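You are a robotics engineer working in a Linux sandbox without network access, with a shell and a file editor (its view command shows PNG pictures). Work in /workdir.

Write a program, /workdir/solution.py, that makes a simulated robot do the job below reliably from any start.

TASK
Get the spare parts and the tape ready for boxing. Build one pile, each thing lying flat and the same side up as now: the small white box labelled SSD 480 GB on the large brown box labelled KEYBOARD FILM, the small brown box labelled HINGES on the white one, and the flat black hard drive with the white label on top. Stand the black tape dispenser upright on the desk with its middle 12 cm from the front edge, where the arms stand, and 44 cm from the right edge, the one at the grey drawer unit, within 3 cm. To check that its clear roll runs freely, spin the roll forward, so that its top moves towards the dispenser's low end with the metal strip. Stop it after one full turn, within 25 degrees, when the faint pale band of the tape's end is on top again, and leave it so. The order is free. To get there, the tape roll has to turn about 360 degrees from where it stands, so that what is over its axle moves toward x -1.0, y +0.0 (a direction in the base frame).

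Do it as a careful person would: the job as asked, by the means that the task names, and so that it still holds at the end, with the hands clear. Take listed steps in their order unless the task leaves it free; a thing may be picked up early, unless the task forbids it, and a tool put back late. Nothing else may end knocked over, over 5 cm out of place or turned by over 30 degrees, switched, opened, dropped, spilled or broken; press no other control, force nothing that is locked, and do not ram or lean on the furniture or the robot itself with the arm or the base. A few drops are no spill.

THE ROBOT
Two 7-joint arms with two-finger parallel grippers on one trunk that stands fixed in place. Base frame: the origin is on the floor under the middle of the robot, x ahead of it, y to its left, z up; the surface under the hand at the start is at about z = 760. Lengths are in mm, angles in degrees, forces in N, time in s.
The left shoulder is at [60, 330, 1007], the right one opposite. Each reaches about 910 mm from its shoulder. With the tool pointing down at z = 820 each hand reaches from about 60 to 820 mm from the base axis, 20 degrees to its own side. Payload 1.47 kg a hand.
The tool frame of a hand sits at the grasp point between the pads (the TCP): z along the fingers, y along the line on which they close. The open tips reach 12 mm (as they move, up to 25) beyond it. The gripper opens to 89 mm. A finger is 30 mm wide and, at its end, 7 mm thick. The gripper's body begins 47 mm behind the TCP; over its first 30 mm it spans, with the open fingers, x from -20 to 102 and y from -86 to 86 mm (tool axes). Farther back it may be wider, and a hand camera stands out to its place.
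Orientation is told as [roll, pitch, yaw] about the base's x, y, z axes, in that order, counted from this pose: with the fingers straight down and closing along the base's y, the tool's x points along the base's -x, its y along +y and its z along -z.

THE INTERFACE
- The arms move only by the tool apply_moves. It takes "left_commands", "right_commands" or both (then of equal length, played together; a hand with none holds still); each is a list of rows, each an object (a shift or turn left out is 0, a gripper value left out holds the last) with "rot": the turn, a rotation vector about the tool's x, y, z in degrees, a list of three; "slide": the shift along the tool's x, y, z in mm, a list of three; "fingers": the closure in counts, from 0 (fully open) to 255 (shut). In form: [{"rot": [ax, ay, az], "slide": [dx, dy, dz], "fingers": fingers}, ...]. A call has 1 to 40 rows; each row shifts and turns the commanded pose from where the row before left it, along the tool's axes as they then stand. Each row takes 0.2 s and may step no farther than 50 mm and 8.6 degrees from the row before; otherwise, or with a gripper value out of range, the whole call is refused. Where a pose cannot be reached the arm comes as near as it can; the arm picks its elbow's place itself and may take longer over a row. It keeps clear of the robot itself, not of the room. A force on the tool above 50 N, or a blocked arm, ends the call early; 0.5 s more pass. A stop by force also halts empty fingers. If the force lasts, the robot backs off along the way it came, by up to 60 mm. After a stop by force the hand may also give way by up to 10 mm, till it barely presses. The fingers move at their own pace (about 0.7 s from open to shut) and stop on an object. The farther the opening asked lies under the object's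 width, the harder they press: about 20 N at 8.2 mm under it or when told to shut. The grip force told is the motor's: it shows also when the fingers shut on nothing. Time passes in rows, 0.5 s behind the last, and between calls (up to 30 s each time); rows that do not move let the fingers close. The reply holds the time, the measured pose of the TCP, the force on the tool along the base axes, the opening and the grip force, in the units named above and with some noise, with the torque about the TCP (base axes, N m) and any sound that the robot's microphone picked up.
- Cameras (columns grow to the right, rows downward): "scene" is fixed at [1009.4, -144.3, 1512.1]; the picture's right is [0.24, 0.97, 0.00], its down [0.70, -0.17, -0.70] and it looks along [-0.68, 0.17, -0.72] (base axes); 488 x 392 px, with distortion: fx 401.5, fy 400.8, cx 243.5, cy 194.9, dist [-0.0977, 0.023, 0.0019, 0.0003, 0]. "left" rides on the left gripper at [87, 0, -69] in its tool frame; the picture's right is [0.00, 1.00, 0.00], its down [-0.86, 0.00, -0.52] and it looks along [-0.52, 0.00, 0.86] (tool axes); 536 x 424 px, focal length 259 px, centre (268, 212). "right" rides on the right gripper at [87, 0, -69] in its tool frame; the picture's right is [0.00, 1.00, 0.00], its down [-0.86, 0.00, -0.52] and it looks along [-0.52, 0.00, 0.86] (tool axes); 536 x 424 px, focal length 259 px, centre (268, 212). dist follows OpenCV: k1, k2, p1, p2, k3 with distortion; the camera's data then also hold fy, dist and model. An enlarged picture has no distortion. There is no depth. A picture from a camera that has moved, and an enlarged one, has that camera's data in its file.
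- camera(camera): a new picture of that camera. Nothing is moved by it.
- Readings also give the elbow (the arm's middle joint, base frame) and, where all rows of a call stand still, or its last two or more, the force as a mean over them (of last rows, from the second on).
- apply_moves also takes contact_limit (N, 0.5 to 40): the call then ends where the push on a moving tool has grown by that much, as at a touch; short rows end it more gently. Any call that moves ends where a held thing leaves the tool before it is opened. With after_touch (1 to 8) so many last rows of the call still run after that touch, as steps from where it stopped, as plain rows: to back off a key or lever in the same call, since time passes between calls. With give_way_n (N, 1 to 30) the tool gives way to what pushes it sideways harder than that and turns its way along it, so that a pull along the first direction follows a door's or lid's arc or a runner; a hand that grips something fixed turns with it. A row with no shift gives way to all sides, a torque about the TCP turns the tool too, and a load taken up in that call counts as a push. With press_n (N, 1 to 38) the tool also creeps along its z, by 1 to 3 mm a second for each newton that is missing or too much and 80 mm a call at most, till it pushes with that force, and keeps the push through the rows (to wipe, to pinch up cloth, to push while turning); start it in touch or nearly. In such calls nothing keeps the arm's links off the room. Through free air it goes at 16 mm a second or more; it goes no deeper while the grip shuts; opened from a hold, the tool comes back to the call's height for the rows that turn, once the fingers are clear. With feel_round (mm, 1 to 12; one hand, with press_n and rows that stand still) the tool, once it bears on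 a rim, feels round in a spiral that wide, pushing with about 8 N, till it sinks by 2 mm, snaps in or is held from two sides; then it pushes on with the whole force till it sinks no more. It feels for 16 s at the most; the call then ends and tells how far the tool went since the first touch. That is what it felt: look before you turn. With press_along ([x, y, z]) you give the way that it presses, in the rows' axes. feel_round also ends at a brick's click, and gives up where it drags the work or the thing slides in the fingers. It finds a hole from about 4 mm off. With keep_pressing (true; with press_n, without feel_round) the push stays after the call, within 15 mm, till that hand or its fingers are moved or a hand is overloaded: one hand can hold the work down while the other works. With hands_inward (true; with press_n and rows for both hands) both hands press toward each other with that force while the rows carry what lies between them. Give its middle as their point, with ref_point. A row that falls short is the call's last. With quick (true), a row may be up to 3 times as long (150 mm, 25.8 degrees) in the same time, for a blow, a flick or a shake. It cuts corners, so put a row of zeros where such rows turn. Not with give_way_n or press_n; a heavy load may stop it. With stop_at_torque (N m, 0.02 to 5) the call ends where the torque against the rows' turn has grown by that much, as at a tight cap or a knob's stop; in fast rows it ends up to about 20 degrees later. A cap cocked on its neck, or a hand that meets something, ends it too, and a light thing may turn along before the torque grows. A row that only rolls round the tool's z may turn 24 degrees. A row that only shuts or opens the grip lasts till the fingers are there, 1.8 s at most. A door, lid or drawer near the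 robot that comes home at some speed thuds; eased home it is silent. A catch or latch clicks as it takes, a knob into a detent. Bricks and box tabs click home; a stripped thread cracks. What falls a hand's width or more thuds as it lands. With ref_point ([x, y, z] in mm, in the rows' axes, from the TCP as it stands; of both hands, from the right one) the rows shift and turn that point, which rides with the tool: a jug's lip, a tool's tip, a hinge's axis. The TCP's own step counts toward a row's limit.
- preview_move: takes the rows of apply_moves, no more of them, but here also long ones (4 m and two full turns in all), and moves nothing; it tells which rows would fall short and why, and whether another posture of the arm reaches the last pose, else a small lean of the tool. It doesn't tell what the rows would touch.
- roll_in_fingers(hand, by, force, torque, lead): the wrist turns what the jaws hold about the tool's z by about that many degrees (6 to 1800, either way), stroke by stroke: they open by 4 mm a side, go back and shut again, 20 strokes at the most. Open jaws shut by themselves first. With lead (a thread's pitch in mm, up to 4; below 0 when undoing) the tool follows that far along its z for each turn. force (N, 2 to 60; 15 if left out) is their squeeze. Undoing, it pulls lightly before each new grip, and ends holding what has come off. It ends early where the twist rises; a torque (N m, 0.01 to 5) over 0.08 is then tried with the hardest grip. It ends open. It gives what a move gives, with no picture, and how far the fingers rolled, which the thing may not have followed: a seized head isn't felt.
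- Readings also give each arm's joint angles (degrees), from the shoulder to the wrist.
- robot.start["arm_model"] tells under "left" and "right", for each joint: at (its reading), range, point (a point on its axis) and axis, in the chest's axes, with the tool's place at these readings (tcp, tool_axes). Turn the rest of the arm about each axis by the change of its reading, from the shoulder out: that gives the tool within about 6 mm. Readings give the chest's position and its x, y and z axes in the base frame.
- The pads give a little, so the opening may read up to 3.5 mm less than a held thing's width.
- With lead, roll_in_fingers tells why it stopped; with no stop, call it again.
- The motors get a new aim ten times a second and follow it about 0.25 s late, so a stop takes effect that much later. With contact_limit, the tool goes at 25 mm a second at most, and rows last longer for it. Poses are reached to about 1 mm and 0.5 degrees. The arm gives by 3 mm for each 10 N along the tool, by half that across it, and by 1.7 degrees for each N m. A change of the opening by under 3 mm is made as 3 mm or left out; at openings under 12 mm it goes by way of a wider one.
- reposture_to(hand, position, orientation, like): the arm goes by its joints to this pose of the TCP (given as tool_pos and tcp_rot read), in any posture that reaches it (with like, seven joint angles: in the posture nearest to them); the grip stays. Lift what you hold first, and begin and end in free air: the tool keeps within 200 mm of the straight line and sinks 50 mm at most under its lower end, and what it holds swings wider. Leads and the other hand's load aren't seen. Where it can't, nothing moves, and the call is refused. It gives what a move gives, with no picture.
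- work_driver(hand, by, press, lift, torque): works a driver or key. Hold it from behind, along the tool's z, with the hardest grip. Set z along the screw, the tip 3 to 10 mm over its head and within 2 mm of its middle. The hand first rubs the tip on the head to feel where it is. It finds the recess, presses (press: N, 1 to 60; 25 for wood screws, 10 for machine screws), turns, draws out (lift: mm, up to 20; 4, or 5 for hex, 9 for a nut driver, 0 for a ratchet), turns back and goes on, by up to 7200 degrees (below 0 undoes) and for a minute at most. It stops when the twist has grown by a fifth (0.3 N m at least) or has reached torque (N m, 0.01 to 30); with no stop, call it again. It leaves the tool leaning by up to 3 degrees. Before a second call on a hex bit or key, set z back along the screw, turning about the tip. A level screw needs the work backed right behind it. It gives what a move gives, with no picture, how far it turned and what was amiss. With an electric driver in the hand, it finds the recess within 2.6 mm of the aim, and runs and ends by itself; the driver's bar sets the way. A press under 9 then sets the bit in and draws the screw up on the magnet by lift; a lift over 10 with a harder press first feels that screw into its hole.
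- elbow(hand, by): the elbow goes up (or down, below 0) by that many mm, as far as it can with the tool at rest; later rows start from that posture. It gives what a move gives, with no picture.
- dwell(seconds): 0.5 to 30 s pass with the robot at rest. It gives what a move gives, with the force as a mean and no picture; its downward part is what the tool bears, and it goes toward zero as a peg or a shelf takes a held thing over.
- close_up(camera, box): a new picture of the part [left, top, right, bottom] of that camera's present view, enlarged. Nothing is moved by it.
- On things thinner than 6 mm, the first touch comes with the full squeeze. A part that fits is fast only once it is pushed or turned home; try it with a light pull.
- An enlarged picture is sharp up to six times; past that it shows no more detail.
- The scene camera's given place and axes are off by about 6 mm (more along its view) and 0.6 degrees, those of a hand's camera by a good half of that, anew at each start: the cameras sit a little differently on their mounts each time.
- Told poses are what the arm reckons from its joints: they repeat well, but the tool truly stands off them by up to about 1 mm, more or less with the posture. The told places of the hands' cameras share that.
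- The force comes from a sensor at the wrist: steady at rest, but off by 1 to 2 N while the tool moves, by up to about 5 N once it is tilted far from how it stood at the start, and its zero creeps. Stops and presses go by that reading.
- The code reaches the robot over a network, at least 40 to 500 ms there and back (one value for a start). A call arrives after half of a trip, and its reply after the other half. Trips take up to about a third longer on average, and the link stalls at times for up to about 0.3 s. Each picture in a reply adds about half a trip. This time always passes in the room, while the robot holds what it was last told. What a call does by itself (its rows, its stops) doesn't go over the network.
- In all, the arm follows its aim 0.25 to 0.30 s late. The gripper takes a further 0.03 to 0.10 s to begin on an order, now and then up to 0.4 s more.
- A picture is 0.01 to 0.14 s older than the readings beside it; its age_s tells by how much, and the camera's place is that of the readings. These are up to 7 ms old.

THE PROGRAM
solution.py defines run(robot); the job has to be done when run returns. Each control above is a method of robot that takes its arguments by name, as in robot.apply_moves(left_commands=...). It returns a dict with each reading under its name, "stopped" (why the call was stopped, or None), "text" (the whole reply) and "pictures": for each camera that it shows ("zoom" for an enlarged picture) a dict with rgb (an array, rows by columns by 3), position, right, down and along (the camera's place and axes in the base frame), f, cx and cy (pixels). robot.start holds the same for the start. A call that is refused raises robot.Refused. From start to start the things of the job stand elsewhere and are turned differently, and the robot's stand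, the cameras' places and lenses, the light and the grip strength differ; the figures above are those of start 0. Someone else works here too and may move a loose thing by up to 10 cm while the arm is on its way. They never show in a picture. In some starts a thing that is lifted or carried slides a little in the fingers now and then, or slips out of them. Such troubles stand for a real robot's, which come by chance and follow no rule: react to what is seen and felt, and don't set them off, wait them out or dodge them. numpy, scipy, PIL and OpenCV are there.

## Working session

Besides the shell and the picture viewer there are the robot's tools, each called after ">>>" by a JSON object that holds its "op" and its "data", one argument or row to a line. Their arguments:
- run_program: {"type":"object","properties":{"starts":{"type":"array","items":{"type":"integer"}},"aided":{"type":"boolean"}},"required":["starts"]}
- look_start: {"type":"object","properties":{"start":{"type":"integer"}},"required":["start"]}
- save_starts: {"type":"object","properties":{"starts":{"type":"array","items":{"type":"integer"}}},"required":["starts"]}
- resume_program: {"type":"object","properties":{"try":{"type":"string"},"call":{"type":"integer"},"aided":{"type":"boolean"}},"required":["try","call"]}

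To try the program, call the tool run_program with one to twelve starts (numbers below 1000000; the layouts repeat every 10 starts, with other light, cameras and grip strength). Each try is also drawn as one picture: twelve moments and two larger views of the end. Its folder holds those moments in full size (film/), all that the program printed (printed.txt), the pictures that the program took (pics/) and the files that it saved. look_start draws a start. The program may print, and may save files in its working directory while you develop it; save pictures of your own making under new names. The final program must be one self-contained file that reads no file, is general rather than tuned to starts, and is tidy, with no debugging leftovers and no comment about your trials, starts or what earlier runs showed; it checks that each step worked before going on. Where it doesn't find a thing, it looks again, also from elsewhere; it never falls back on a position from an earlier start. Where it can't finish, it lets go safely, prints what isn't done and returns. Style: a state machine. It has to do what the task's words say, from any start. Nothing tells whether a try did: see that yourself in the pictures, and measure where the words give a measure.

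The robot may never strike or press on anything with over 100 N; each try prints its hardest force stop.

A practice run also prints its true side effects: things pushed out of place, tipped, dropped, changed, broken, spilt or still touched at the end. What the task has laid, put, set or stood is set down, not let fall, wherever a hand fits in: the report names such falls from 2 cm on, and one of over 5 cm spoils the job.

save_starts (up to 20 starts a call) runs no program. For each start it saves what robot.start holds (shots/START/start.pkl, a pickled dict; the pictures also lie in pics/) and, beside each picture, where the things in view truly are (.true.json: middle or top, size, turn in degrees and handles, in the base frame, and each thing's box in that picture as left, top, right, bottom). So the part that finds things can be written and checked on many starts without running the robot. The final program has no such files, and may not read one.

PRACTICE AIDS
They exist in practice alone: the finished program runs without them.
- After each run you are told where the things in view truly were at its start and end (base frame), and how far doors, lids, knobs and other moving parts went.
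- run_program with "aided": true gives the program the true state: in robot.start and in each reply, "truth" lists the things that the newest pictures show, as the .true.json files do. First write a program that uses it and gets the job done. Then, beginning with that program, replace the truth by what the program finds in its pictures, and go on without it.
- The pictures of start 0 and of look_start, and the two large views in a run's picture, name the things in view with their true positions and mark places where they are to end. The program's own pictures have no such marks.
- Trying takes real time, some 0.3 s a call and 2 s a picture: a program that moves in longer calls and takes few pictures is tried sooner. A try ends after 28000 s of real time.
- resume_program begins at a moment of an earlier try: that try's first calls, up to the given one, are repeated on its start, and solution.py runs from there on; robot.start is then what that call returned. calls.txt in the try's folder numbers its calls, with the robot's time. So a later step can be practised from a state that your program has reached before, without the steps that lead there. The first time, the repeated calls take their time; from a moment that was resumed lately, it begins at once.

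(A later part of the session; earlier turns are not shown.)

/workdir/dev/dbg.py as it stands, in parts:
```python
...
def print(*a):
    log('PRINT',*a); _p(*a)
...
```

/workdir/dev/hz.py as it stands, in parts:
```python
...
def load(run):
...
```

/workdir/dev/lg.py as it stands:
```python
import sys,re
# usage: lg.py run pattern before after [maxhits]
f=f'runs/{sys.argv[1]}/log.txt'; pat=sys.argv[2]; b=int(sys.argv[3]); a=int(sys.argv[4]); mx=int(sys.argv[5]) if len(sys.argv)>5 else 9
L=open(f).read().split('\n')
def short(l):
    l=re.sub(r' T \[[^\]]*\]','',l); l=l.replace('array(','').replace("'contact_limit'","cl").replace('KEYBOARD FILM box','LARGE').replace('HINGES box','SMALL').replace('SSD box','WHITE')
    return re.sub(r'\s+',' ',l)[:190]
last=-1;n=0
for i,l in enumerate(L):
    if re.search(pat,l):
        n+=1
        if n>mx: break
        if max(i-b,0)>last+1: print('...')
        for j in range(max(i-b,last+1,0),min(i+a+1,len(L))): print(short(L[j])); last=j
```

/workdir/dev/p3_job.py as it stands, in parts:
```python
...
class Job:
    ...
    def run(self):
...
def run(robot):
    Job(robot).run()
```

```bash
cd /workdir && python3 dev/lg.py 014_start82 "held thing left" 8 60 1 | cut -c1-260
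```

```text
...
STATE grasp t 177.8
 mv r 14 {cl: 2.5} t 181.4 [404.2, -214.2, 774.8] [0.0, 0.0, 136.9] F [-0.7, 0.1, 0.9] gap 82.1 0.7 q [ -6 4 24 151 -3 26 64] stopped in row 14 (right hand): the force on the tool changed by
 mv r 2 t 182.7 [404.5, -214.5, 778.6] [-0.1, 0.0, 136.8] F [-0.7, 0.1, 0.2] gap 82.1 0.0 q [ -6 3 24 151 -2 26 63] 
 mv r 1 88 t 184.0 [404.5, -214.1, 779.8] [-0.2, 0.0, 136.9] F [0.0, -0.1, 0.5] gap 69.9 28.1 q [ -6 2 24 151 -2 26 63] 
STATE carry t 184.0
 TRUE moved hard drive ([ 403., -213., 764.]), 137.0, 0) -> ([ 403., -213., 789.]), 137.0, 0)
 mv r 5 t 185.9 [404.5, -213.8, 804.4] [-0.1, 0.0, 136.9] F [-0.4, 0.0, -0.8] gap 69.9 27.8 q [ -5 -2 24 150 2 32 60] 
 TRUE moved hard drive ([ 403., -213., 789.]), 137.0, 0) -> ([ 443., -168., 764.]), 130.0, 0)
 mv r 16 t 188.1 [470.6, -136.8, 856.3] [0.3, 0.0, 120.4] F [-0.4, 0.0, 0.1] gap 58.0 0.1 q [ -1 7 26 129 -4 45 88] stopped in row 7 (right hand): the held thing left the tool; the commanded
PRINT CARRY: the right hand was stopped: stopped in row 7 (right hand): the held thing left the tool; the commanded pose is now the measured one
STATE recover t 188.1
 mv r 1 0 t 189.6 [470.8, -136.8, 856.7] [0.2, 0.0, 120.5] F [-0.6, -0.1, 0.2] gap 88.8 0.1 q [ -1 7 26 129 -4 45 88] 
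 mv r 6 t 191.7 [470.5, -137.4, 965.5] [0.0, 0.1, 120.4] F [-0.4, -0.1, 0.2] gap 88.8 0.0 q [ -1 -3 26 120 1 62 84] 
 mv r 1 0 t 192.8 [470.5, -137.3, 965.1] [0.1, 0.1, 120.5] F [-0.5, -0.1, 0.2] gap 88.8 0.2 q [ -1 -3 26 120 1 62 84] 
STATE check_place t 192.8
 mv r 1 t 193.9 [471.0, -135.8, 935.1] [0.1, 0.1, 120.5] F [-0.5, 0.3, 0.2] gap 88.8 0.0 q [ -1 -1 26 123 0 58 84] 
 mv r 9 t 197.1 [448.0, -224.5, 935.2] [0.0, -15.0, 75.4] F [-0.3, -0.5, 1.1] gap 88.8 0.1 q [ -8 -16 16 140 23 52 98] 
 locate hard drive [ 443. -169.3 760.1] -49 err [-0. -1.3 0.1] 0.6 share 0.90 shift 43 views 2 # 34 cpu 1.0
STATE choose t 197.1
 move hard drive [ 443. -169.3 760.1] -49 -> [586.5 -3.3 867.1] 271 right 0 0.0 0.6 0 room 26.4 cpu 0.0
STATE approach t 197.1
 mv r 32 t 206.0 [442.8, -169.6, 935.0] [0.0, 0.0, -49.6] F [-0.7, -0.2, 0.1] gap 88.8 0.0 q [ 11 -8 11 131 2 57 -109] 
 mv r 1 19 t 207.2 [442.9, -169.5, 935.0] [0.0, 0.0, -49.7] F [-0.4, -0.1, 0.1] gap 82.1 0.0 q [ 11 -8 11 131 2 57 -109] 
 locate hard drive [ 442.5 -168.8 760.1] -49 err [-0.5 -0.8 0.1] 0.6 share 1.00 shift 1 views 1 # 35 cpu 0.0
 mv r 7 t 210.1 [441.9, -168.7, 797.7] [-0.1, 0.0, -49.7] F [-0.3, 0.2, 0.4] gap 82.1 0.1 q [ 12 7 11 140 -3 33 -105] 
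 locate hard drive [ 442. -169.3 760.1] -49 err [-1. -1.3 0.1] 0.6 share 1.00 shift 1 views 1 # 36 cpu 0.0
 mv r 1 t 211.7 [441.8, -168.8, 798.0] [0.0, 0.0, -49.2] F [-0.5, -0.1, 0.4] gap 82.1 0.1 q [ 12 7 11 140 -3 33 -106] 
STATE grasp t 211.7
 mv r 14 {cl: 2.5} t 215.4 [441.9, -169.0, 774.8] [0.0, 0.0, -49.2] F [-0.5, -0.3, 0.7] gap 82.1 0.5 q [ 12 11 11 141 -4 29 -105] stopped in row 14 (right hand): the force on the tool change
 mv r 2 t 216.7 [441.6, -169.3, 779.7] [0.0, 0.0, -49.2] F [-0.4, -0.1, 0.4] gap 82.1 0.1 q [ 12 10 11 141 -4 30 -105] 
 mv r 1 88 t 218.0 [441.9, -169.1, 779.9] [0.0, 0.0, -49.2] F [-0.5, 0.2, 1.1] gap 69.9 28.2 q [ 12 10 11 141 -4 30 -105] 
STATE carry t 218.0
 TRUE moved hard drive ([ 442., -169., 764.]), 131.0, 0) -> ([ 443., -169., 793.]), 130.0, 0)
 mv r 5 t 219.9 [442.1, -169.2, 808.5] [0.0, 0.0, -49.7] F [-0.5, 0.1, -0.7] gap 69.9 27.5 q [ 11 6 12 140 -2 35 -106] 
 TRUE moved hard drive ([ 443., -169., 793.]), 130.0, 0) -> ([587., -4., 895.]), 91.0, 0)
 mv r 14 t 223.5 [586.4, -3.6, 910.5] [-0.2, 0.0, -88.6] F [-0.7, -0.1, -0.8] gap 69.9 28.3 q [ 24 32 11 82 -6 66 -56] 
 locate LARGE [584.5 -2.8 760.1] -88 err [ 0.5 -0.8 0.6] -0.1 share 0.91 shift 1 views 2 # 39 cpu 0.0
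 stays SMALL [586.5 -3.3 827.1] 91 err [ 0.5 -0.3 0.1] 0.4 share 0.71 of 91 # 39
STATE set_down t 223.5
 TRUE moved hard drive ([586., -4., 895.]), 91.0, 0) -> ([587., -4., 878.]), 91.0, 0)
 mv r 4 {cl: 3.0} t 226.8 [586.4, -3.5, 893.9] [-0.2, 0.0, -88.5] F [-0.3, 0.1, -0.8] gap 69.9 27.9 q [ 24 33 11 84 -6 64 -56] 
 TRUE moved hard drive ([587., -4., 878.]), 91.0, 0) -> ([587., -3., 871.]), 91.0, 0)
 mv r 9 {cl: 3.0} t 229.2 [587.1, -2.8, 886.8] [0.0, 0.0, -88.6] F [-0.7, -0.1, 1.2] gap 69.9 27.6 q [ 24 34 11 84 -7 63 -56] stopped in row 7 (right hand): the force on the tool changed by 
 locate LARGE [584.8 -2.7 760.1] -88 err [ 0.8 -0.7 0.6] -0.1 share 0.96 shift 1 views 2 # 42 cpu 0.0
 stays SMALL [586.5 -3.3 827.1] 91 err [ 0.5 -0.3 0.1] 0.4 share 0.89 of 48 # 42
 mv r 1 19 t 232.1 [587.0, -2.8, 886.7] [0.0, 0.0, -88.6] F [-0.6, -0.1, 0.4] gap 82.3 0.0 q [ 24 34 11 84 -7 63 -56] 
 mv r 2 t 233.4 [586.5, -3.7, 909.2] [0.0, 0.0, -88.6] F [-0.3, 0.0, 0.1] gap 82.3 0.0 q [ 24 32 11 83 -6 66 -56] 
STATE check_place t 233.4
 mv r 1 t 234.4 [586.4, -3.4, 934.4] [0.0, 0.0, -88.6] F [-0.4, 0.0, 0.1] gap 82.3 0.0 q [ 24 32 11 80 -6 69 -56] 
 mv r 2 t 235.8 [585.6, -2.9, 985.2] [0.1, 0.0, -88.6] F [-0.3, 0.3, 0.3] gap 82.3 0.0 q [ 24 30 12 73 -6 77 -56] 
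 mv r 9 t 239.0 [520.7, 58.2, 984.9] [0.3, -15.1, -43.3] F [0.0, 0.7, -0.6] gap 82.3 0.2 q [ 32 26 17 82 -24 75 -82] 
 locate LARGE [583.5 -2.7 760.1] -89 err [-0.5 -0.7 0.6] -0.6 share 0.90 shift 2 views 2 # 44 cpu 0.0
 locate hard drive [586.5 -3.8 867.1] 271 err [-0.5 -0.8 0.1] -0.0 share 0.93 shift 2 views 2 # 44 cpu 0.1
STATE choose t 239.0
 move tape dispenser [ 604.5 -266.3 760.1] 0 -> [ 471.5 -349. 760.1] 0 right 180 0.0 55.0 0 room 99.0 cpu 0.0
STATE approach t 239.0
 mv r 20 t 244.5 [604.2, -267.0, 970.6] [0.0, 0.0, 179.9] F [-0.5, 0.0, 0.4] gap 82.3 0.0 q [13 15 -7 98 2 68 5] 
 mv r 1 0 t 245.8 [604.2, -266.6, 970.7] [0.1, 0.0, -180.0] F [-0.5, 0.2, 0.3] gap 88.8 0.1 q [13 15 -7 98 2 68 5] 
 locate tape dispenser [ 604.5 -265.3 760.1] -0 err [ 0.5 -0.3 0.6] -0.4 share 1.00 shift 1 views 1 # 45 cpu 0.0
 mv r 5 t 248.2 [604.9, -265.6, 889.9] [0.1, -0.2, 179.5] F [-0.4, -0.1, 0.2] gap 88.8 0.1 q [ 12 20 -6 105 2 56 6] 
 locate tape dispenser [ 604.5 -265.3 760.1] -0 err [ 0.5 -0.3 0.6] -0.4 share 1.00 shift 0 views 1 # 46 cpu 0.0
 mv r 1 t 250.0 [603.9, -265.0, 890.3] [0.1, -0.1, 179.5] F [-0.5, 0.0, 0.5] gap 88.8 0.1 q [ 13 19 -6 105 2 56 6] 
STATE grasp t 250.0
 mv r 15 {cl: 4.0} t 253.8 [604.5, -265.2, 831.5] [0.1, -0.2, 179.5] F [-0.3, 0.2, 0.7] gap 88.8 0.0 q [ 12 24 -6 108 3 48 5] 
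 mv r 1 77 t 255.3 [604.5, -264.7, 832.2] [-0.4, 0.1, 179.6] F [0.2, 1.8, 0.4] gap 74.1 27.4 q [ 12 24 -6 109 4 47 5] 
STATE carry t 255.3
 TRUE moved tape dispenser ([ 604., -265., 810.]), 0.0, 0) -> ([ 603., -266., 835.]), 0.0, 0)
 mv r 5 t 257.2 [604.0, -265.3, 856.7] [-0.4, 0.0, 179.6] F [-0.5, 0.1, -6.6] gap 74.1 27.7 q [ 12 22 -6 108 3 51 5] 
 TRUE moved tape dispenser ([ 603., -266., 835.]), 0.0, 0) -> ([ 482., -347., 811.]), 5.0, 1)
```

```bash
cd /workdir && python3 dev/lg.py 014_start88 "met nothing" 14 22 1 | cut -c1-260; echo; python3 dev/lg.py 013_start74 "met nothing" 8 14 1 | cut -c1-260
```

```text
...
 mv r 9 t 190.7 [534.9, -314.6, 971.4] [-0.4, -15.2, 135.0] F [0.0, -0.4, -0.3] gap 88.9 0.1 q [ 3 10 -6 104 12 78 38] 
 locate tape dispenser [ 471.2 -252. 760.2] -1 err [ 0.2 -1. 0.7] -0.6 share 0.98 shift 2 views 2 # 44 cpu 0.1
STATE choose t 190.7
STATE read_roll t 190.7
 mv r 8 t 193.1 [482.8, -252.2, 971.3] [0.0, 0.1, 179.4] F [0.2, 0.0, -0.4] gap 88.9 0.1 q [ 10 -8 0 125 0 63 11] 
 locate tape dispenser [ 471.7 -251.5 760.2] -1 err [ 0.7 -0.5 0.7] -0.6 share 1.00 shift 1 views 1 # 45 cpu 0.0
 band -1.0
 turned -1.0 true -0.0
STATE stroke_roll t 193.1
 mv r 1 255 t 194.8 [483.2, -251.9, 971.7] [-0.1, 0.1, 179.4] F [0.1, -0.1, 0.0] gap 0.0 20.0 q [ 10 -8 0 124 0 63 11] 
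 TRUE moved tape dispenser ([ 471., -251., 810.]), 0.0, 0) -> ([ 477., -198., 810.]), 0.0, 0)
 mv r 5 t 196.4 [495.8, -251.6, 895.9] [-0.1, 0.0, 179.4] F [0.3, 0.2, 0.1] gap 0.0 20.5 q [ 10 0 0 129 0 51 11] 
 TRUE moved tape dispenser ([ 477., -198., 810.]), 0.0, 0) -> ([ 480., -178., 810.]), 1.0, 0)
 mv r 11 {cl: 2.0} t 199.2 [495.7, -251.8, 879.0] [-0.1, 0.0, 179.4] F [0.1, -0.2, 0.1] gap 0.0 20.3 q [ 10 2 0 131 0 48 11] 
PRINT STROKE_ROLL: the finger tips met nothing at the height expected
STATE recover t 199.2
 mv r 5 t 200.8 [496.1, -251.7, 965.3] [-0.1, 0.1, 179.4] F [0.0, 0.0, -0.1] gap 0.0 20.5 q [ 10 -5 0 123 0 62 11] 
 mv r 1 0 t 202.2 [496.2, -251.7, 965.1] [-0.1, 0.1, 179.4] F [0.1, -0.1, -0.1] gap 88.9 0.0 q [ 10 -5 0 123 0 62 11] 
STATE check_place t 202.2
 mv r 1 t 203.0 [471.7, -251.4, 970.0] [-0.1, 0.2, 179.4] F [0.4, -0.2, -0.3] gap 88.9 0.0 q [ 10 -10 1 127 0 62 11] 
 mv r 9 t 205.5 [535.4, -315.9, 971.7] [0.2, -15.1, 134.1] F [0.1, 0.0, 0.1] gap 88.9 0.2 q [ 2 10 -6 103 11 79 39] 
 locate tape dispenser [ 481.2 -178.7 760.2] 2 err [ 1.2 -0.7 0.7] 1.2 share 0.91 shift 73 views 2 # 48 cpu 0.7
STATE choose t 205.5
 move tape dispenser [ 481.2 -178.7 760.2] 2 -> [ 471.2 -250.5 760.2] 0 right 180 0.0 55.0 0 room 78.5 cpu 0.0
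STATE approach t 205.5
 mv r 9 t 208.8 [480.7, -178.7, 971.7] [0.1, -0.3, -177.5] F [-0.2, 0.0, -0.2] gap 88.9 0.1 q [ 14 -4 6 121 0 64 17] 
 mv r 1 0 t 209.6 [480.8, -179.0, 971.5] [0.0, -0.4, -177.6] F [0.2, 0.0, 0.0] gap 88.9 0.2 q [ 14 -4 6 121 0 64 17] 
 locate tape dispenser [ 481.2 -179.2 760.2] 1 err [ 1.2 -1.2 0.7] -0.1 share 1.00 shift 0 views 1 # 49 cpu 0.0
 mv r 5 t 211.4 [480.9, -179.1, 889.2] [0.2, -0.1, -179.3] F [-0.1, 0.1, 0.0] gap 88.9 0.1 q [ 14 2 6 129 0 50 19] 
 locate tape dispenser [ 481.2 -179.2 760.2] 1 err [ 1.2 -1.2 0.7] -0.1 share 0.91 shift 0 views 1 # 50 cpu 0.0
 mv r 1 t 212.3 [481.1, -179.3, 890.8] [0.1, 0.0, -179.3] F [0.0, -0.1, 0.2] gap 88.9 0.0 q [ 14 1 6 129 0 50 19] 
STATE grasp t 212.3
 mv r 15 {cl: 4.0} t 215.9 [481.5, -179.2, 832.3] [0.2, 0.0, -179.3] F [0.2, 0.2, 0.1] gap 88.9 0.1 q [ 14 8 6 132 -2 40 20] 
 mv r 1 77 t 217.1 [481.0, -178.9, 832.6] [-0.3, 0.0, -178.9] F [-1.7, 0.0, 0.9] gap 74.1 25.4 q [ 14 8 6 132 -1 40 19] 
STATE carry t 217.1
 TRUE moved tape dispenser ([ 480., -179., 810.]), 1.0, 0) -> ([ 480., -179., 835.]), 1.0, 0)
 mv r 5 t 218.7 [481.3, -179.5, 857.5] [-0.1, 0.0, -179.0] F [0.2, -0.2, -7.1] gap 74.1 24.6 q [ 14 5 6 131 0 44 19] 

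...
 locate tape dispenser [ 571.7 -301. 760.7] 0 err [-0.3 -1. 1.2] 0.0 share 1.00 shift 1 views 1 # 63 cpu 0.0
 band None
 turned 124.6 true 124.8
STATE stroke_roll t 385.1
 TRUE moved tape dispenser ([ 572., -300., 810.]), 0.0, 0) -> ([ 593., -240., 810.]), -10.0, 0)
 mv r 5 t 386.9 [595.9, -300.5, 895.5] [0.3, -0.2, -179.9] F [0.1, 0.0, -0.2] gap 0.0 19.4 q [-20 18 26 107 -10 56 10] 
 TRUE moved tape dispenser ([ 593., -240., 810.]), -10.0, 0) -> ([ 599., -223., 810.]), -12.0, 0)
 mv r 10 {cl: 2.0} t 389.5 [596.0, -301.2, 880.2] [0.0, 0.2, -179.9] F [0.1, 0.1, 0.0] gap 0.0 19.6 q [-20 20 25 109 -10 54 10] 
PRINT STROKE_ROLL: the finger tips met nothing at the height expected
STATE recover t 389.5
 mv r 5 t 391.1 [596.0, -300.3, 965.7] [-0.1, 0.2, -179.9] F [0.0, 0.4, 0.0] gap 0.0 20.2 q [-20 14 26 101 -7 66 8] 
 mv r 1 0 t 392.4 [595.2, -301.1, 965.5] [-0.1, 0.2, -179.9] F [0.2, 0.4, -0.1] gap 88.5 0.0 q [-20 14 26 102 -6 66 8] 
STATE check_place t 392.4
 mv r 1 t 393.4 [571.7, -301.5, 971.8] [-0.1, 0.1, -180.0] F [0.0, 0.2, 0.0] gap 88.5 0.1 q [-21 9 26 107 -4 66 6] 
 mv r 9 t 395.8 [635.7, -364.9, 971.8] [0.2, -15.2, 134.9] F [0.1, 0.2, -0.2] gap 88.5 0.0 q [-20 34 20 70 -1 89 42] 
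 locate tape dispenser [ 598.6 -223.4 760.7] -11 err [-0.4 -0.4 1.2] 0.9 share 0.87 shift 82 views 2 # 66 cpu 0.8
STATE choose t 395.8
 move tape dispenser [ 598.6 -223.4 760.7] -11 -> [ 571.2 -299. 760.7] 0 right 180 0.0 55.0 0 room 35.9 cpu 0.0
STATE approach t 395.8
 mv r 7 t 398.7 [598.4, -223.5, 971.1] [0.1, -0.2, 168.9] F [0.1, 0.0, -0.1] gap 88.5 0.1 q [-13 17 27 97 -8 68 28] 
 mv r 1 0 t 399.5 [598.7, -223.7, 971.3] [0.1, -0.3, 168.8] F [0.2, 0.2, -0.2] gap 88.5 0.1 q [-13 17 27 97 -8 69 28] 
 locate tape dispenser [ 598.6 -223.9 760.7] -12 err [-0.4 -0.9 1.2] 0.5 share 1.00 shift 0 views 1 # 67 cpu 0.0
 mv r 5 t 401.2 [599.0, -223.5, 891.3] [0.0, 0.2, 168.3] F [0.2, 0.2, 0.1] gap 88.5 0.0 q [-12 21 26 105 -11 56 30] 
```

```bash
cd /workdir && python3 dev/lg.py 014_start82 "fell short" 8 40 1 | cut -c1-300; grep -n "fell short" -B6 runs/014_start82/log.txt | cut -c1-420
```

```text
...
 mv r 1 77 t 255.3 [604.5, -264.7, 832.2] [-0.4, 0.1, 179.6] F [0.2, 1.8, 0.4] gap 74.1 27.4 q [ 12 24 -6 109 4 47 5] 
STATE carry t 255.3
 TRUE moved tape dispenser ([ 604., -265., 810.]), 0.0, 0) -> ([ 603., -266., 835.]), 0.0, 0)
 mv r 5 t 257.2 [604.0, -265.3, 856.7] [-0.4, 0.0, 179.6] F [-0.5, 0.1, -6.6] gap 74.1 27.7 q [ 12 22 -6 108 3 51 5] 
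 TRUE moved tape dispenser ([ 603., -266., 835.]), 0.0, 0) -> ([ 482., -347., 811.]), 5.0, 1)
 mv r 9 t 259.9 [474.2, -347.4, 861.5] [0.0, 1.0, -179.8] F [4.0, 3.7, 1.9] gap 76.4 28.0 q [ 7 -2 -10 138 0 43 -2] 
 mv r 1 t 261.0 [474.2, -347.9, 861.5] [-0.2, 0.5, -180.0] F [5.8, 5.4, 7.2] gap 76.4 27.9 q [ 7 -2 -10 138 0 43 -2] 
 mv r 1 t 262.1 [474.0, -347.8, 861.4] [0.0, 0.3, 180.0] F [7.9, 7.8, 12.2] gap 76.4 28.5 q [ 7 -2 -10 138 0 44 -2] 
PRINT CARRY: the right hand fell short of its aim
STATE recover t 262.1
 mv r 40 {cl: 3.0} t 263.4 [472.3, -348.0, 861.4] [0.2, 0.0, 179.9] F [-1.2, 0.1, -6.0] gap 76.4 27.9 q [ 7 -2 -10 138 -1 44 -2] stopped in row 2 (right hand): the force on the tool changed 
 mv r 1 0 t 264.6 [474.7, -348.2, 861.5] [0.2, 0.1, 179.9] F [-0.6, 0.2, 0.5] gap 88.8 0.0 q [ 7 -1 -10 138 -1 44 -2] 
 mv r 5 t 266.5 [474.1, -348.3, 893.3] [-0.3, 0.3, 179.9] F [-0.6, 0.2, 0.3] gap 88.8 0.1 q [ 7 -5 -10 136 -1 49 -2] 
 mv r 1 0 t 267.6 [474.1, -348.3, 893.0] [-0.3, 0.3, 179.9] F [-0.5, 0.0, 0.4] gap 88.8 0.2 q [ 7 -5 -10 136 -1 49 -2] 
 mv r 5 t 269.4 [474.0, -348.8, 965.0] [-0.2, 0.3, 179.9] F [-0.6, 0.0, 0.1] gap 88.8 0.1 q [ 7 -11 -9 129 -2 62 -1] 
 mv r 1 0 t 270.5 [474.1, -348.8, 964.7] [-0.3, 0.3, 179.9] F [-0.7, 0.0, 0.0] gap 88.8 0.1 q [ 7 -10 -9 128 -2 62 -1] 
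STATE check_place t 270.5
 mv r 1 t 271.6 [472.5, -347.7, 971.5] [0.2, 0.2, 179.9] F [-0.5, 0.2, 0.5] gap 88.8 0.1 q [ 7 -11 -9 128 -2 63 -1] 
 mv r 9 t 274.7 [536.0, -283.7, 970.4] [0.0, -15.1, -135.1] F [-1.0, 0.1, -0.1] gap 88.8 0.0 q [ 13 11 -4 101 -8 80 -33] 
 locate tape dispenser [ 481.8 -348. 760.1] 5 err [0.8 0. 0.6] -0.2 share 0.96 shift 10 views 2 # 48 cpu 0.1
STATE choose t 274.7
STATE read_roll t 274.7
 mv r 8 t 277.9 [494.0, -347.7, 970.3] [-0.1, 0.1, -175.2] F [-0.7, -0.1, 0.3] gap 88.8 0.0 q [ 7 -7 -9 124 -1 63 -6] 
 locate tape dispenser [ 481.8 -348. 760.1] 5 err [0.8 0. 0.6] -0.2 share 1.00 shift 0 views 1 # 49 cpu 0.0
 band None
 turned 0.0 true 0.6
STATE stroke_roll t 277.9
 mv r 1 255 t 280.6 [494.2, -347.5, 970.6] [-0.1, 0.1, -175.1] F [-0.4, -0.1, 0.4] gap 0.0 22.6 q [ 7 -7 -9 124 -1 63 -6] 
 mv r 5 t 282.5 [506.0, -345.7, 895.8] [-0.1, 0.0, -175.1] F [-0.4, -0.1, 0.5] gap 0.0 22.7 q [ 7 1 -9 129 0 51 -7] 
 mv r 11 {cl: 2.0} t 285.1 [506.1, -346.2, 886.1] [-0.1, 0.0, -175.1] F [-1.0, 0.0, 0.8] gap 0.0 22.0 q [ 7 2 -9 129 0 49 -7] stopped in row 9 (right hand): the force on the tool changed by 
 mv r 7 {'press_n': 3.0} t 287.4 [481.7, -348.0, 885.8] [-0.1, 0.2, -175.1] F [-1.0, 0.1, 4.2] gap 0.0 22.2 q [ 7 -3 -9 134 0 48 -7] 
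 mv r 5 t 289.3 [481.7, -347.9, 904.1] [-0.1, 0.1, -175.1] F [-0.6, 0.1, 0.2] gap 0.0 22.3 q [ 7 -4 -9 133 -1 51 -7] 
STATE read_roll t 289.3
 mv r 1 t 290.4 [481.4, -347.9, 934.0] [-0.1, 0.1, -175.1] F [-0.6, 0.1, 0.3] gap 0.0 22.5 q [ 6 -7 -9 130 -1 57 -6] 
 mv r 1 t 291.5 [493.9, -346.2, 971.1] [-0.1, 0.1, -175.1] F [-0.2, 0.1, 0.7] gap 0.0 22.6 q [ 7 -7 -8 124 -1 63 -6] 
 locate tape dispenser [ 481.8 -348. 760.1] 5 err [0.8 0. 0.6] -0.2 share 1.00 shift 0 views 1 # 51 cpu 0.0
 band None
 turned 42.1 true 42.0
STATE stroke_roll t 291.5
 mv r 5 t 294.4 [505.7, -346.3, 894.6] [0.3, -0.3, -175.2] F [-0.8, 0.2, 0.2] gap 0.0 22.7 q [ 6 1 -8 128 0 51 -7] 
 mv r 10 {cl: 2.0} t 296.9 [506.2, -346.2, 885.9] [0.3, -0.2, -175.1] F [-0.5, 0.2, 0.8] gap 0.0 22.2 q [ 6 2 -8 129 0 49 -7] stopped in row 8 (right hand): the force on the tool changed by 
 mv r 7 {'press_n': 3.0} t 299.2 [481.5, -348.3, 885.7] [-0.1, 0.2, -175.1] F [-0.3, 0.6, 2.5] gap 0.0 21.4 q [ 6 -3 -8 134 0 48 -7] 
 mv r 5 t 301.1 [481.6, -347.7, 905.3] [-0.1, 0.1, -175.1] F [-0.3, 0.1, 0.4] gap 0.0 22.3 q [ 6 -5 -8 133 -1 52 -7] 
STATE read_roll t 301.1
 mv r 1 t 302.3 [481.9, -348.1, 934.9] [-0.1, 0.1, -175.1] F [-0.5, 0.1, 0.4] gap 0.0 22.4 q [ 6 -7 -8 130 -1 57 -6] 
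 mv r 1 t 303.6 [493.4, -347.2, 970.2] [-0.1, 0.0, -175.5] F [-0.4, 0.3, 0.3] gap 0.0 22.1 q [ 6 -7 -8 124 -1 63 -6] 
 locate tape dispenser [ 481.8 -348. 760.1] 5 err [0.8 0. 0.6] -0.2 share 1.00 shift 0 views 1 # 53 cpu 0.0
 band None
 turned 84.7 true 84.3
179-      TRUE moved tape dispenser (array([ 604., -265.,  810.]), 0.0, 0) -> (array([ 603., -266.,  835.]), 0.0, 0)
180-    mv r 5   t 257.2 [604.0, -265.3, 856.7] [-0.4, 0.0, 179.6] F [-0.5, 0.1, -6.6] T [-0.03, -0.09, -0.02] gap 74.1 27.7 q [ 12  22  -6 108   3  51   5]  
181-      TRUE moved tape dispenser (array([ 603., -266.,  835.]), 0.0, 0) -> (array([ 482., -347.,  811.]), 5.0, 1)
182-    mv r 9   t 259.9 [474.2, -347.4, 861.5] [0.0, 1.0, -179.8] F [4.0, 3.7, 1.9] T [-0.05, -0.09, 0.02] gap 76.4 28.0 q [  7  -2 -10 138   0  43  -2]  
183-    mv r 1   t 261.0 [474.2, -347.9, 861.5] [-0.2, 0.5, -180.0] F [5.8, 5.4, 7.2] T [-0.05, -0.23, 0.07] gap 76.4 27.9 q [  7  -2 -10 138   0  43  -2]  
184-    mv r 1   t 262.1 [474.0, -347.8, 861.4] [0.0, 0.3, 180.0] F [7.9, 7.8, 12.2] T [0.0, -0.23, 0.05] gap 76.4 28.5 q [  7  -2 -10 138   0  44  -2]  
185:PRINT CARRY: the right hand fell short of its aim
```

```bash
cd /workdir && python3 dev/lg.py 014_start89 "pile has been" 8 26 1 | cut -c1-220; python3 dev/lg.py 014_start83 "planning anew" 8 14 1 | cut -c1-220
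```

```text
...
 mv l 8 {cl: 4.0} t 82.6 [650.0, 314.8, 778.6] [-0.1, -0.1, 90.7] F [-0.4, -0.2, 0.5] gap 89.0 0.0 q [-13 38 17 98 -15 46 -78] 
 mv l 1 59 t 83.7 [650.5, 314.9, 779.4] [-0.1, 0.4, 90.7] F [0.2, 0.2, 1.6] gap 78.7 25.5 q [-14 38 18 98 -14 46 -79] 
STATE carry t 83.7
 TRUE moved WHITE ([650., 316., 771.]), 91.0, 0) -> ([650., 317., 836.]), 91.0, 0)
 mv l 8 t 86.0 [650.2, 315.8, 844.2] [0.4, 0.3, 90.7] F [-0.6, 0.2, -0.6] gap 78.7 25.5 q [-15 32 19 96 -12 55 -80] 
 TRUE moved WHITE ([650., 317., 836.]), 91.0, 0) -> ([644., 43., 840.]), 93.0, 1)
 mv l 15 t 89.8 [643.9, 41.4, 848.8] [-0.3, 0.0, 92.8] F [-0.2, 0.0, -0.5] gap 78.4 25.7 q [ 12 44 21 76 -16 63 -52] 
 locate LARGE [641.9 35. 760.7] -86 err [-0.1 -8. 1.2] 1.0 share 0.77 shift 7 views 2 # 15 cpu 1.7
PRINT The pile has been moved; following it.
STATE carry t 89.8
 mv l 1 t 93.1 [644.0, 41.8, 849.7] [0.2, -0.2, 92.8] F [-0.1, 0.1, -0.9] gap 78.4 25.1 q [ 12 44 21 75 -16 64 -52] 
 TRUE moved WHITE ([644., 43., 841.]), 93.0, 1) -> ([642., 36., 840.]), 94.0, 0)
 mv l 1 t 94.1 [642.1, 34.9, 848.9] [0.4, 0.3, 93.8] F [0.5, 0.4, -0.6] gap 78.4 25.8 q [ 13 45 21 74 -16 64 -51] 
 locate LARGE [641.9 32. 760.7] -86 err [ -0.1 -11. 1.2] 0.8 share 0.75 shift 3 views 2 # 18 cpu 1.7
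 stays LARGE [641.9 35. 760.7] -86 err [-0.1 -8. 1.2] 1.0 share 0.60 of 140 # 18
STATE set_down t 94.1
 TRUE moved WHITE ([642., 37., 840.]), 94.0, 0) -> ([642., 36., 823.]), 94.0, 0)
 mv l 4 {cl: 3.0} t 98.0 [641.9, 34.6, 831.4] [-0.3, 0.0, 93.8] F [-0.5, 0.2, -0.7] gap 78.4 25.8 q [ 13 46 20 76 -16 61 -50] 
 TRUE moved WHITE ([642., 36., 823.]), 94.0, 0) -> ([642., 36., 816.]), 94.0, 0)
 mv l 9 {cl: 3.0} t 100.0 [642.4, 34.4, 825.0] [-0.2, 0.1, 93.9] F [-0.1, -0.7, 0.0] gap 78.4 25.3 q [ 13 46 20 76 -16 60 -50] stopped in row 7 (left hand): the force on the tool changed by 
 locate LARGE [642.4 35.5 760.7] -87 err [ 0.4 -7.5 1.2] 0.5 share 0.74 shift 1 views 2 # 21 cpu 1.4
 stays LARGE [641.9 35. 760.7] -86 err [-0.1 -8. 1.2] 1.0 share 0.74 of 128 # 21
 mv l 1 0 t 103.3 [642.4, 34.4, 825.0] [-0.3, 0.1, 93.8] F [-0.2, -0.6, 0.1] gap 89.0 0.1 q [ 13 46 20 76 -17 60 -50] 
 mv l 5 t 105.0 [641.8, 35.0, 859.6] [0.2, -0.1, 93.8] F [-0.4, -0.1, -0.2] gap 89.0 0.1 q [ 13 44 21 74 -16 65 -51] 
STATE check_place t 105.0
 mv l 5 t 106.7 [643.0, 35.2, 936.0] [0.2, -0.1, 93.8] F [-0.7, 0.0, -0.5] gap 89.0 0.0 q [ 14 41 21 65 -14 76 -52] 
 mv l 1 t 107.7 [642.0, 35.4, 937.3] [0.2, -0.1, 94.3] F [-0.3, -0.2, -0.2] gap 89.0 0.1 q [ 14 41 21 66 -14 76 -52] 
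 mv l 9 t 110.7 [582.5, -33.5, 937.9] [0.1, -14.9, 49.0] F [-0.3, -0.1, 0.0] gap 89.0 0.0 q [ 23 37 25 74 -31 75 -78] 
 locate LARGE [642.9 41. 760.7] -87 err [ 0.9 -2. 1.2] -0.1 share 0.74 shift 6 views 2 # 23 cpu 2.3
 locate hard drive [492.9 51. 760.7] 82 err [ 0.9 -2. 0.7] -0.3 share 0.98 shift 1 views 2 # 23 cpu 0.0
 locate WHITE [642.9 34. 805.7] -86 err [ 0.9 -2. 0.7] 0.1 share 0.98 shift 7 views 2 # 23 cpu 0.0
STATE choose t 110.7
 move SMALL [538.9 376. 760.7] 25 -> [642.9 34. 827.7] 94 left 180 0.0 16.0 0 room 99.0 cpu 0.0
STATE approach t 110.7
 mv l 22 t 118.5 [538.9, 376.7, 934.4] [0.4, 0.1, -155.1] F [-0.4, -0.1, 0.0] gap 89.0 0.0 q [ -4 4 -2 118 0 58 19] 
...
 repost left 79.6 [-32 -11 -10 111 20 90 64] None
 mv l 23 t 85.2 [581.1, 376.9, 936.6] [-0.1, 0.0, 127.2] F [0.0, -0.1, -0.2] gap 88.8 0.0 q [-14 12 10 108 -2 60 -56] 
 mv l 1 0 t 86.5 [581.2, 377.0, 936.1] [-0.1, 0.1, 127.3] F [-0.1, 0.0, -0.1] gap 88.8 0.0 q [-14 12 10 108 -2 60 -56] 
 locate WHITE [580.4 375.9 760.3] -53 err [ 0.4 -1.1 0.3] -0.1 share 1.00 shift 0 views 1 # 11 cpu 0.0
 TRUE moved WHITE ([580., 377., 771.]), -53.0, 0) -> ([586., 449., 771.]), -52.0, 0)
 mv l 7 t 89.8 [580.3, 377.6, 809.4] [0.1, -0.1, 126.8] F [-0.1, 0.0, -0.1] gap 88.8 0.0 q [-14 23 9 116 -5 42 -55] 
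 TRUE moved WHITE ([586., 449., 771.]), -52.0, 0) -> ([588., 466., 771.]), -52.0, 0)
 locate WHITE None views 1 # 12 cpu 0.3
PRINT The WHITE or a thing near it is not where it was; planning anew.
 mv l 7 t 93.4 [580.4, 376.6, 935.3] [0.0, 0.0, 126.8] F [-0.1, 0.1, -0.3] gap 88.8 0.1 q [-14 12 10 108 -2 61 -57] 
STATE choose t 93.4
STATE survey t 93.4
 mv r 27 t 99.9 [499.9, -500.6, 1080.0] [0.1, 0.2, -90.0] F [-0.3, -0.1, 0.0] gap 88.8 0.1 q [ -3 -1 -18 100 0 81 -111] 
 mv l 7 t 102.4 [499.7, 499.5, 1080.5] [-0.3, -0.4, 89.9] F [-0.1, 0.2, 0.0] gap 88.8 0.0 q [ -24 -2 3 100 0 81 -111] 
 mv l 1 t 103.7 [499.9, 499.1, 1080.3] [-0.3, -0.4, 89.9] F [-0.2, 0.1, -0.1] gap 88.8 0.0 q [ -24 -2 3 100 0 81 -111] 
 mv l 8 t 107.1 [520.5, 299.5, 1001.3] [0.2, -0.3, 120.2] F [0.0, 0.0, 0.4] gap 88.8 0.0 q [-12 -3 16 114 1 69 -56] 
 mv l 10 t 110.9 [600.2, 200.5, 1081.0] [0.1, 0.1, -179.9] F [0.2, -0.1, -0.2] gap 88.8 0.0 q [-4 17 22 78 -6 86 18] 
 mv l 14 t 115.6 [519.6, 99.7, 1080.6] [0.1, -0.1, -89.8] F [0.5, 0.0, -0.1] gap 88.8 0.0 q [ 9 8 19 90 -2 83 118] 
 mv l 13 t 120.0 [400.3, 520.4, 1080.4] [0.0, -24.8, -73.2] F [0.5, -0.8, -0.3] gap 88.8 0.0 q [-17 -11 -23 111 18 90 66] 
 mv r 1 t 121.2 [500.0, -500.4, 1079.9] [0.1, 0.2, -90.0] F [-0.2, 0.1, -0.2] gap 88.8 0.1 q [ -3 -1 -18 100 0 81 -111] 
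 mv r 8 t 124.7 [520.2, -299.4, 1000.0] [-0.1, -0.2, -120.2] F [-0.1, -0.1, -0.2] gap 88.8 0.0 q [ 7 -3 -3 114 0 68 -56] 
 mv r 10 t 128.5 [600.7, -200.0, 1080.6] [0.2, 0.1, -179.9] F [-0.1, -0.1, -0.3] gap 88.8 0.1 q [14 16 -1 78 0 86 13] 
 mv r 14 t 133.1 [520.1, -100.5, 1081.1] [-0.3, -0.2, 90.0] F [-0.1, -0.1, -0.3] gap 88.8 0.0 q [ 28 7 -2 90 0 83 116] 
```

```bash
cd /workdir && cat dev/shw.py | head -40; python3 dev/shw.py /tmp/v89.png 2 014_start89:13 014_start89:15 014_start89:22 014_start89:23 && grep "locate KEYBOARD" runs/014_start89/log.txt | cut -c1-150
```

```text
import sys,pickle,numpy as np,cv2
# shw.py OUT COLS run:idx ...
ims=[]
for a in sys.argv[3:]:
    r,i=a.split(':'); v=pickle.load(open(f'runs/{r}/views.pkl','rb'))['views'][int(i)]
    im=cv2.resize(np.array(v[0]['rgb'])[...,::-1],(536,424)).copy(); cv2.putText(im,a,(5,15),0,0.5,(0,0,255),1); ims.append(im)
c=int(sys.argv[2]); ims+= [ims[0]*0]*(-len(ims)%c)
cv2.imwrite(sys.argv[1],np.vstack([np.hstack(ims[i:i+c]) for i in range(0,len(ims),c)]))
   locate KEYBOARD FILM box [642.9  41.5 757. ] -87 err [ 0.9 -1.5 -2.5] -0.4 share 0.91 views 8 # 9 cpu 0.8
   locate KEYBOARD FILM box [641.9  35.  760.7] -86 err [-0.1 -8.   1.2] 1.0 share 0.77 shift 7 views 2 # 15 cpu 1.7
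   locate KEYBOARD FILM box [641.9  32.  760.7] -86 err [ -0.1 -11.    1.2] 0.8 share 0.75 shift 3 views 2 # 18 cpu 1.7
   locate KEYBOARD FILM box [642.4  35.5 760.7] -87 err [ 0.4 -7.5  1.2] 0.5 share 0.74 shift 1 views 2 # 21 cpu 1.4
   locate KEYBOARD FILM box [642.9  41.  760.7] -87 err [ 0.9 -2.   1.2] -0.1 share 0.74 shift 6 views 2 # 23 cpu 2.3
   locate KEYBOARD FILM box [641.1  37.  760.7] -89 err [-0.9 -6.   1.2] -1.7 share 0.77 shift 4 views 2 # 28 cpu 1.9
   locate KEYBOARD FILM box [640.9  37.  760.7] -89 err [-1.1 -6.   1.2] -1.6 share 0.76 shift 4 views 2 # 31 cpu 1.8
   locate KEYBOARD FILM box [642.9  41.  760.7] -87 err [ 0.9 -2.   1.2] -0.1 share 0.85 shift 0 views 2 # 33 cpu 2.6
   locate KEYBOARD FILM box [642.4  41.  760.7] -87 err [ 0.4 -2.   1.2] -0.1 share 0.67 shift 0 views 2 # 38 cpu 1.9
   locate KEYBOARD FILM box [642.7  41.5 760.7] -87 err [ 0.7 -1.5  1.2] -0.1 share 0.70 shift 1 views 2 # 41 cpu 1.9
   locate KEYBOARD FILM box [642.9  40.8 760.7] -87 err [ 0.9 -2.2  1.2] -0.4 share 0.97 shift 0 views 2 # 43 cpu 0.0
```

View /tmp/v89.png

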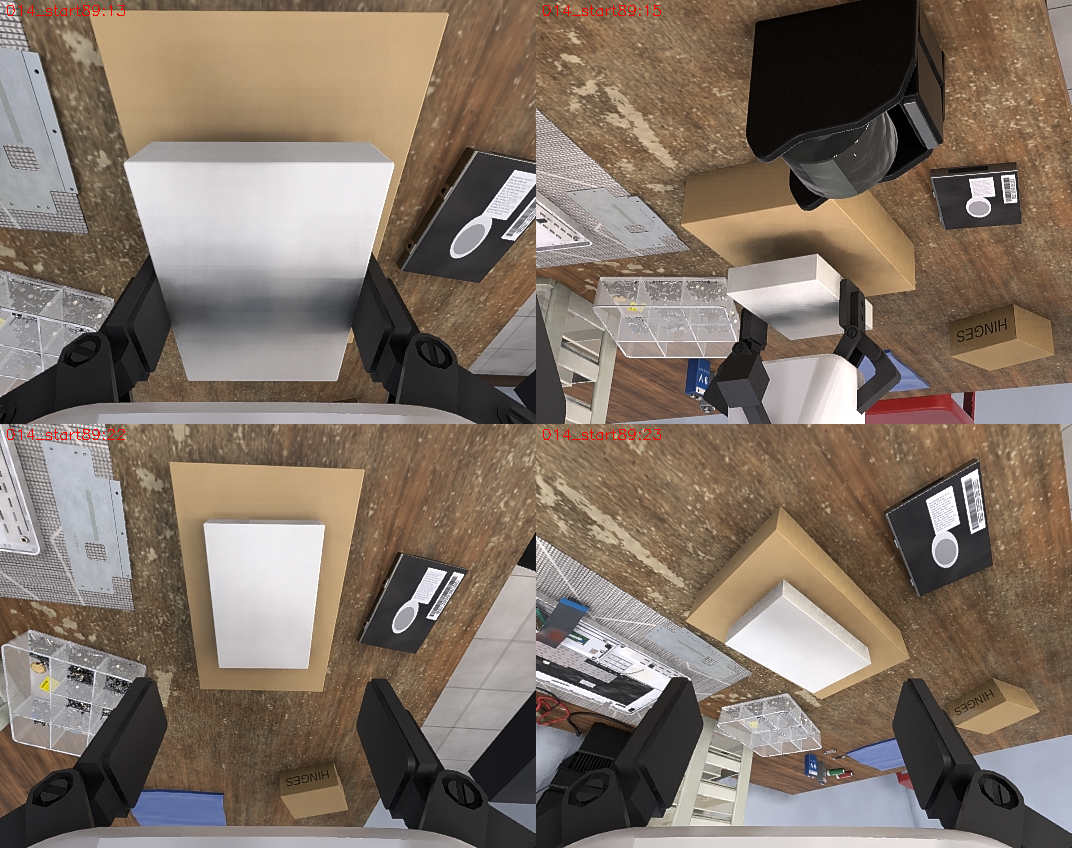

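```bash
cd /workdir && for d in runs/01[0234]_start*; do echo -n "$(basename $d): "; grep -E "^   band" $d/log.txt | awk '{printf "%s ", $2}' ; echo -n " | "; grep "^   turned" $d/log.txt | tail -1; done
```

```text
010_start40: -3.0 None None None None None None None -32.0 None  |    turned 359.3 true 362.8
010_start41: -1.0 None None None None None None None -34.0 0.0  |    turned 360.0 true 361.2
010_start42: -2.0 None None None None None None None -30.0 None  |    turned 359.3 true 362.5
010_start43: -2.0 None None None None None None None -29.0 None  |    turned 359.4 true 362.3
010_start44: None None None None None None None None -29.0 1.0  |    turned 361.0 true 361.6
010_start45: -2.0 None None None None None None None -27.0 None  |    turned 360.4 true 363.3
010_start46: -1.0 None None None None None None None -33.0 -1.0  |    turned 359.0 true 361.6
010_start47: 1.0 None None None None None None None -31.0 -1.0  |    turned 359.0 true 360.0
010_start48: -2.0 None None None None None None None -31.0 0.0  |    turned 360.0 true 361.5
010_start49: -1.0 None None None None None None None -30.0 None  |    turned 360.1 true 363.0
012_start60: -2.0 None None None None None None None -32.0 -2.0  |    turned 358.0 true 359.9
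012_start61: -2.0 None None None None None None None -27.0 1.0  |    turned 361.0 true 360.4
012_start62: -3.0 None None None None None None None -42.0 None  |    turned 360.7 true 364.1
012_start63: -1.0 None None None None None None None -33.0 0.0  |    turned 360.0 true 361.4
012_start64: -2.0 None None None None None None None None -29.0 None  |    turned 358.5 true 363.3
012_start65: -2.0 None None None None None None None None None  |    turned 361.0 true 364.7
012_start66: -2.0 None None None None None None None -33.0 0.0  |    turned 360.0 true 362.6
012_start67: -2.0 None None None None None None None -32.0 -2.0  |    turned 358.0 true 359.4
013_start70: -1.0 None None None None None None None -34.0 -1.0  |    turned 359.0 true 361.2
013_start71: -2.0 None None None None None None None -28.0 0.0  |    turned 360.0 true 361.4
013_start72: -1.0 None None None None None None None None -1.0  |    turned 359.0 true 360.3
013_start73: -1.0 None None None None None None None -30.0 0.0  |    turned 360.0 true 361.1
013_start74: -1.0 None None None None None None None None -28.0 None  |    turned 360.0 true 362.6
013_start75: -2.0 None None None None None None None -29.0 None  |    turned 359.9 true 362.2
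013_start77: -2.0 None None None None None None None -26.0 -1.0  |    turned 359.0 true 361.5
013_start78: None None None None None None None None -35.0 None  |    turned 359.8 true 361.7
013_start79: -2.0 None None None None None None None -35.0 None  |    turned 359.2 true 362.6
014_start80: -2.0 None None None None None None None -35.0 1.0  |    turned 361.0 true 362.6
014_start81: -2.0 None None None None None None None -36.0 1.0  |    turned 361.0 true 360.8
014_start82: None None None None None None None None -26.0 -1.0  |    turned 359.0 true 359.3
014_start83: -2.0 None None None None None None None -30.0 -1.0  |    turned 359.0 true 360.7
014_start84: -2.0 None None None None None None None -30.0 None  |    turned 359.9 true 362.5
014_start85: -1.0 None None None None None None None -29.0 1.0  |    turned 361.0 true 360.7
014_start86: -1.0 None None None None None None None -30.0 0.0  |    turned 360.0 true 360.9
014_start87: -2.0 None None None None None None None -35.0 -1.0  |    turned 359.0 true 360.8
014_start88: -1.0 1.0 None None None None None None None -28.0 -1.0  |    turned 359.0 true 360.7
014_start89: 0.0 None None None None None None None -29.0 0.0  |    turned 360.0 true 360.5
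```

```bash
cd /workdir && python3 - <<'E'
import pickle,subprocess
args=[]
for r in ['014_start84','014_start82','012_start65','013_start78','010_start40','014_start85']:
    b=pickle.load(open(f'runs/{r}/views.pkl','rb'))['bands']
    i=0 if r in('014_start82','013_start78') else -1
    args.append(f'{r}:{b[i][2]}')
print(args)
subprocess.run(['python3','dev/shw.py','/tmp/b.png','3']+args)
E
```

```text
['014_start84:64', '014_start82:50', '012_start65:90', '013_start78:72', '010_start40:68', '014_start85:64']
```

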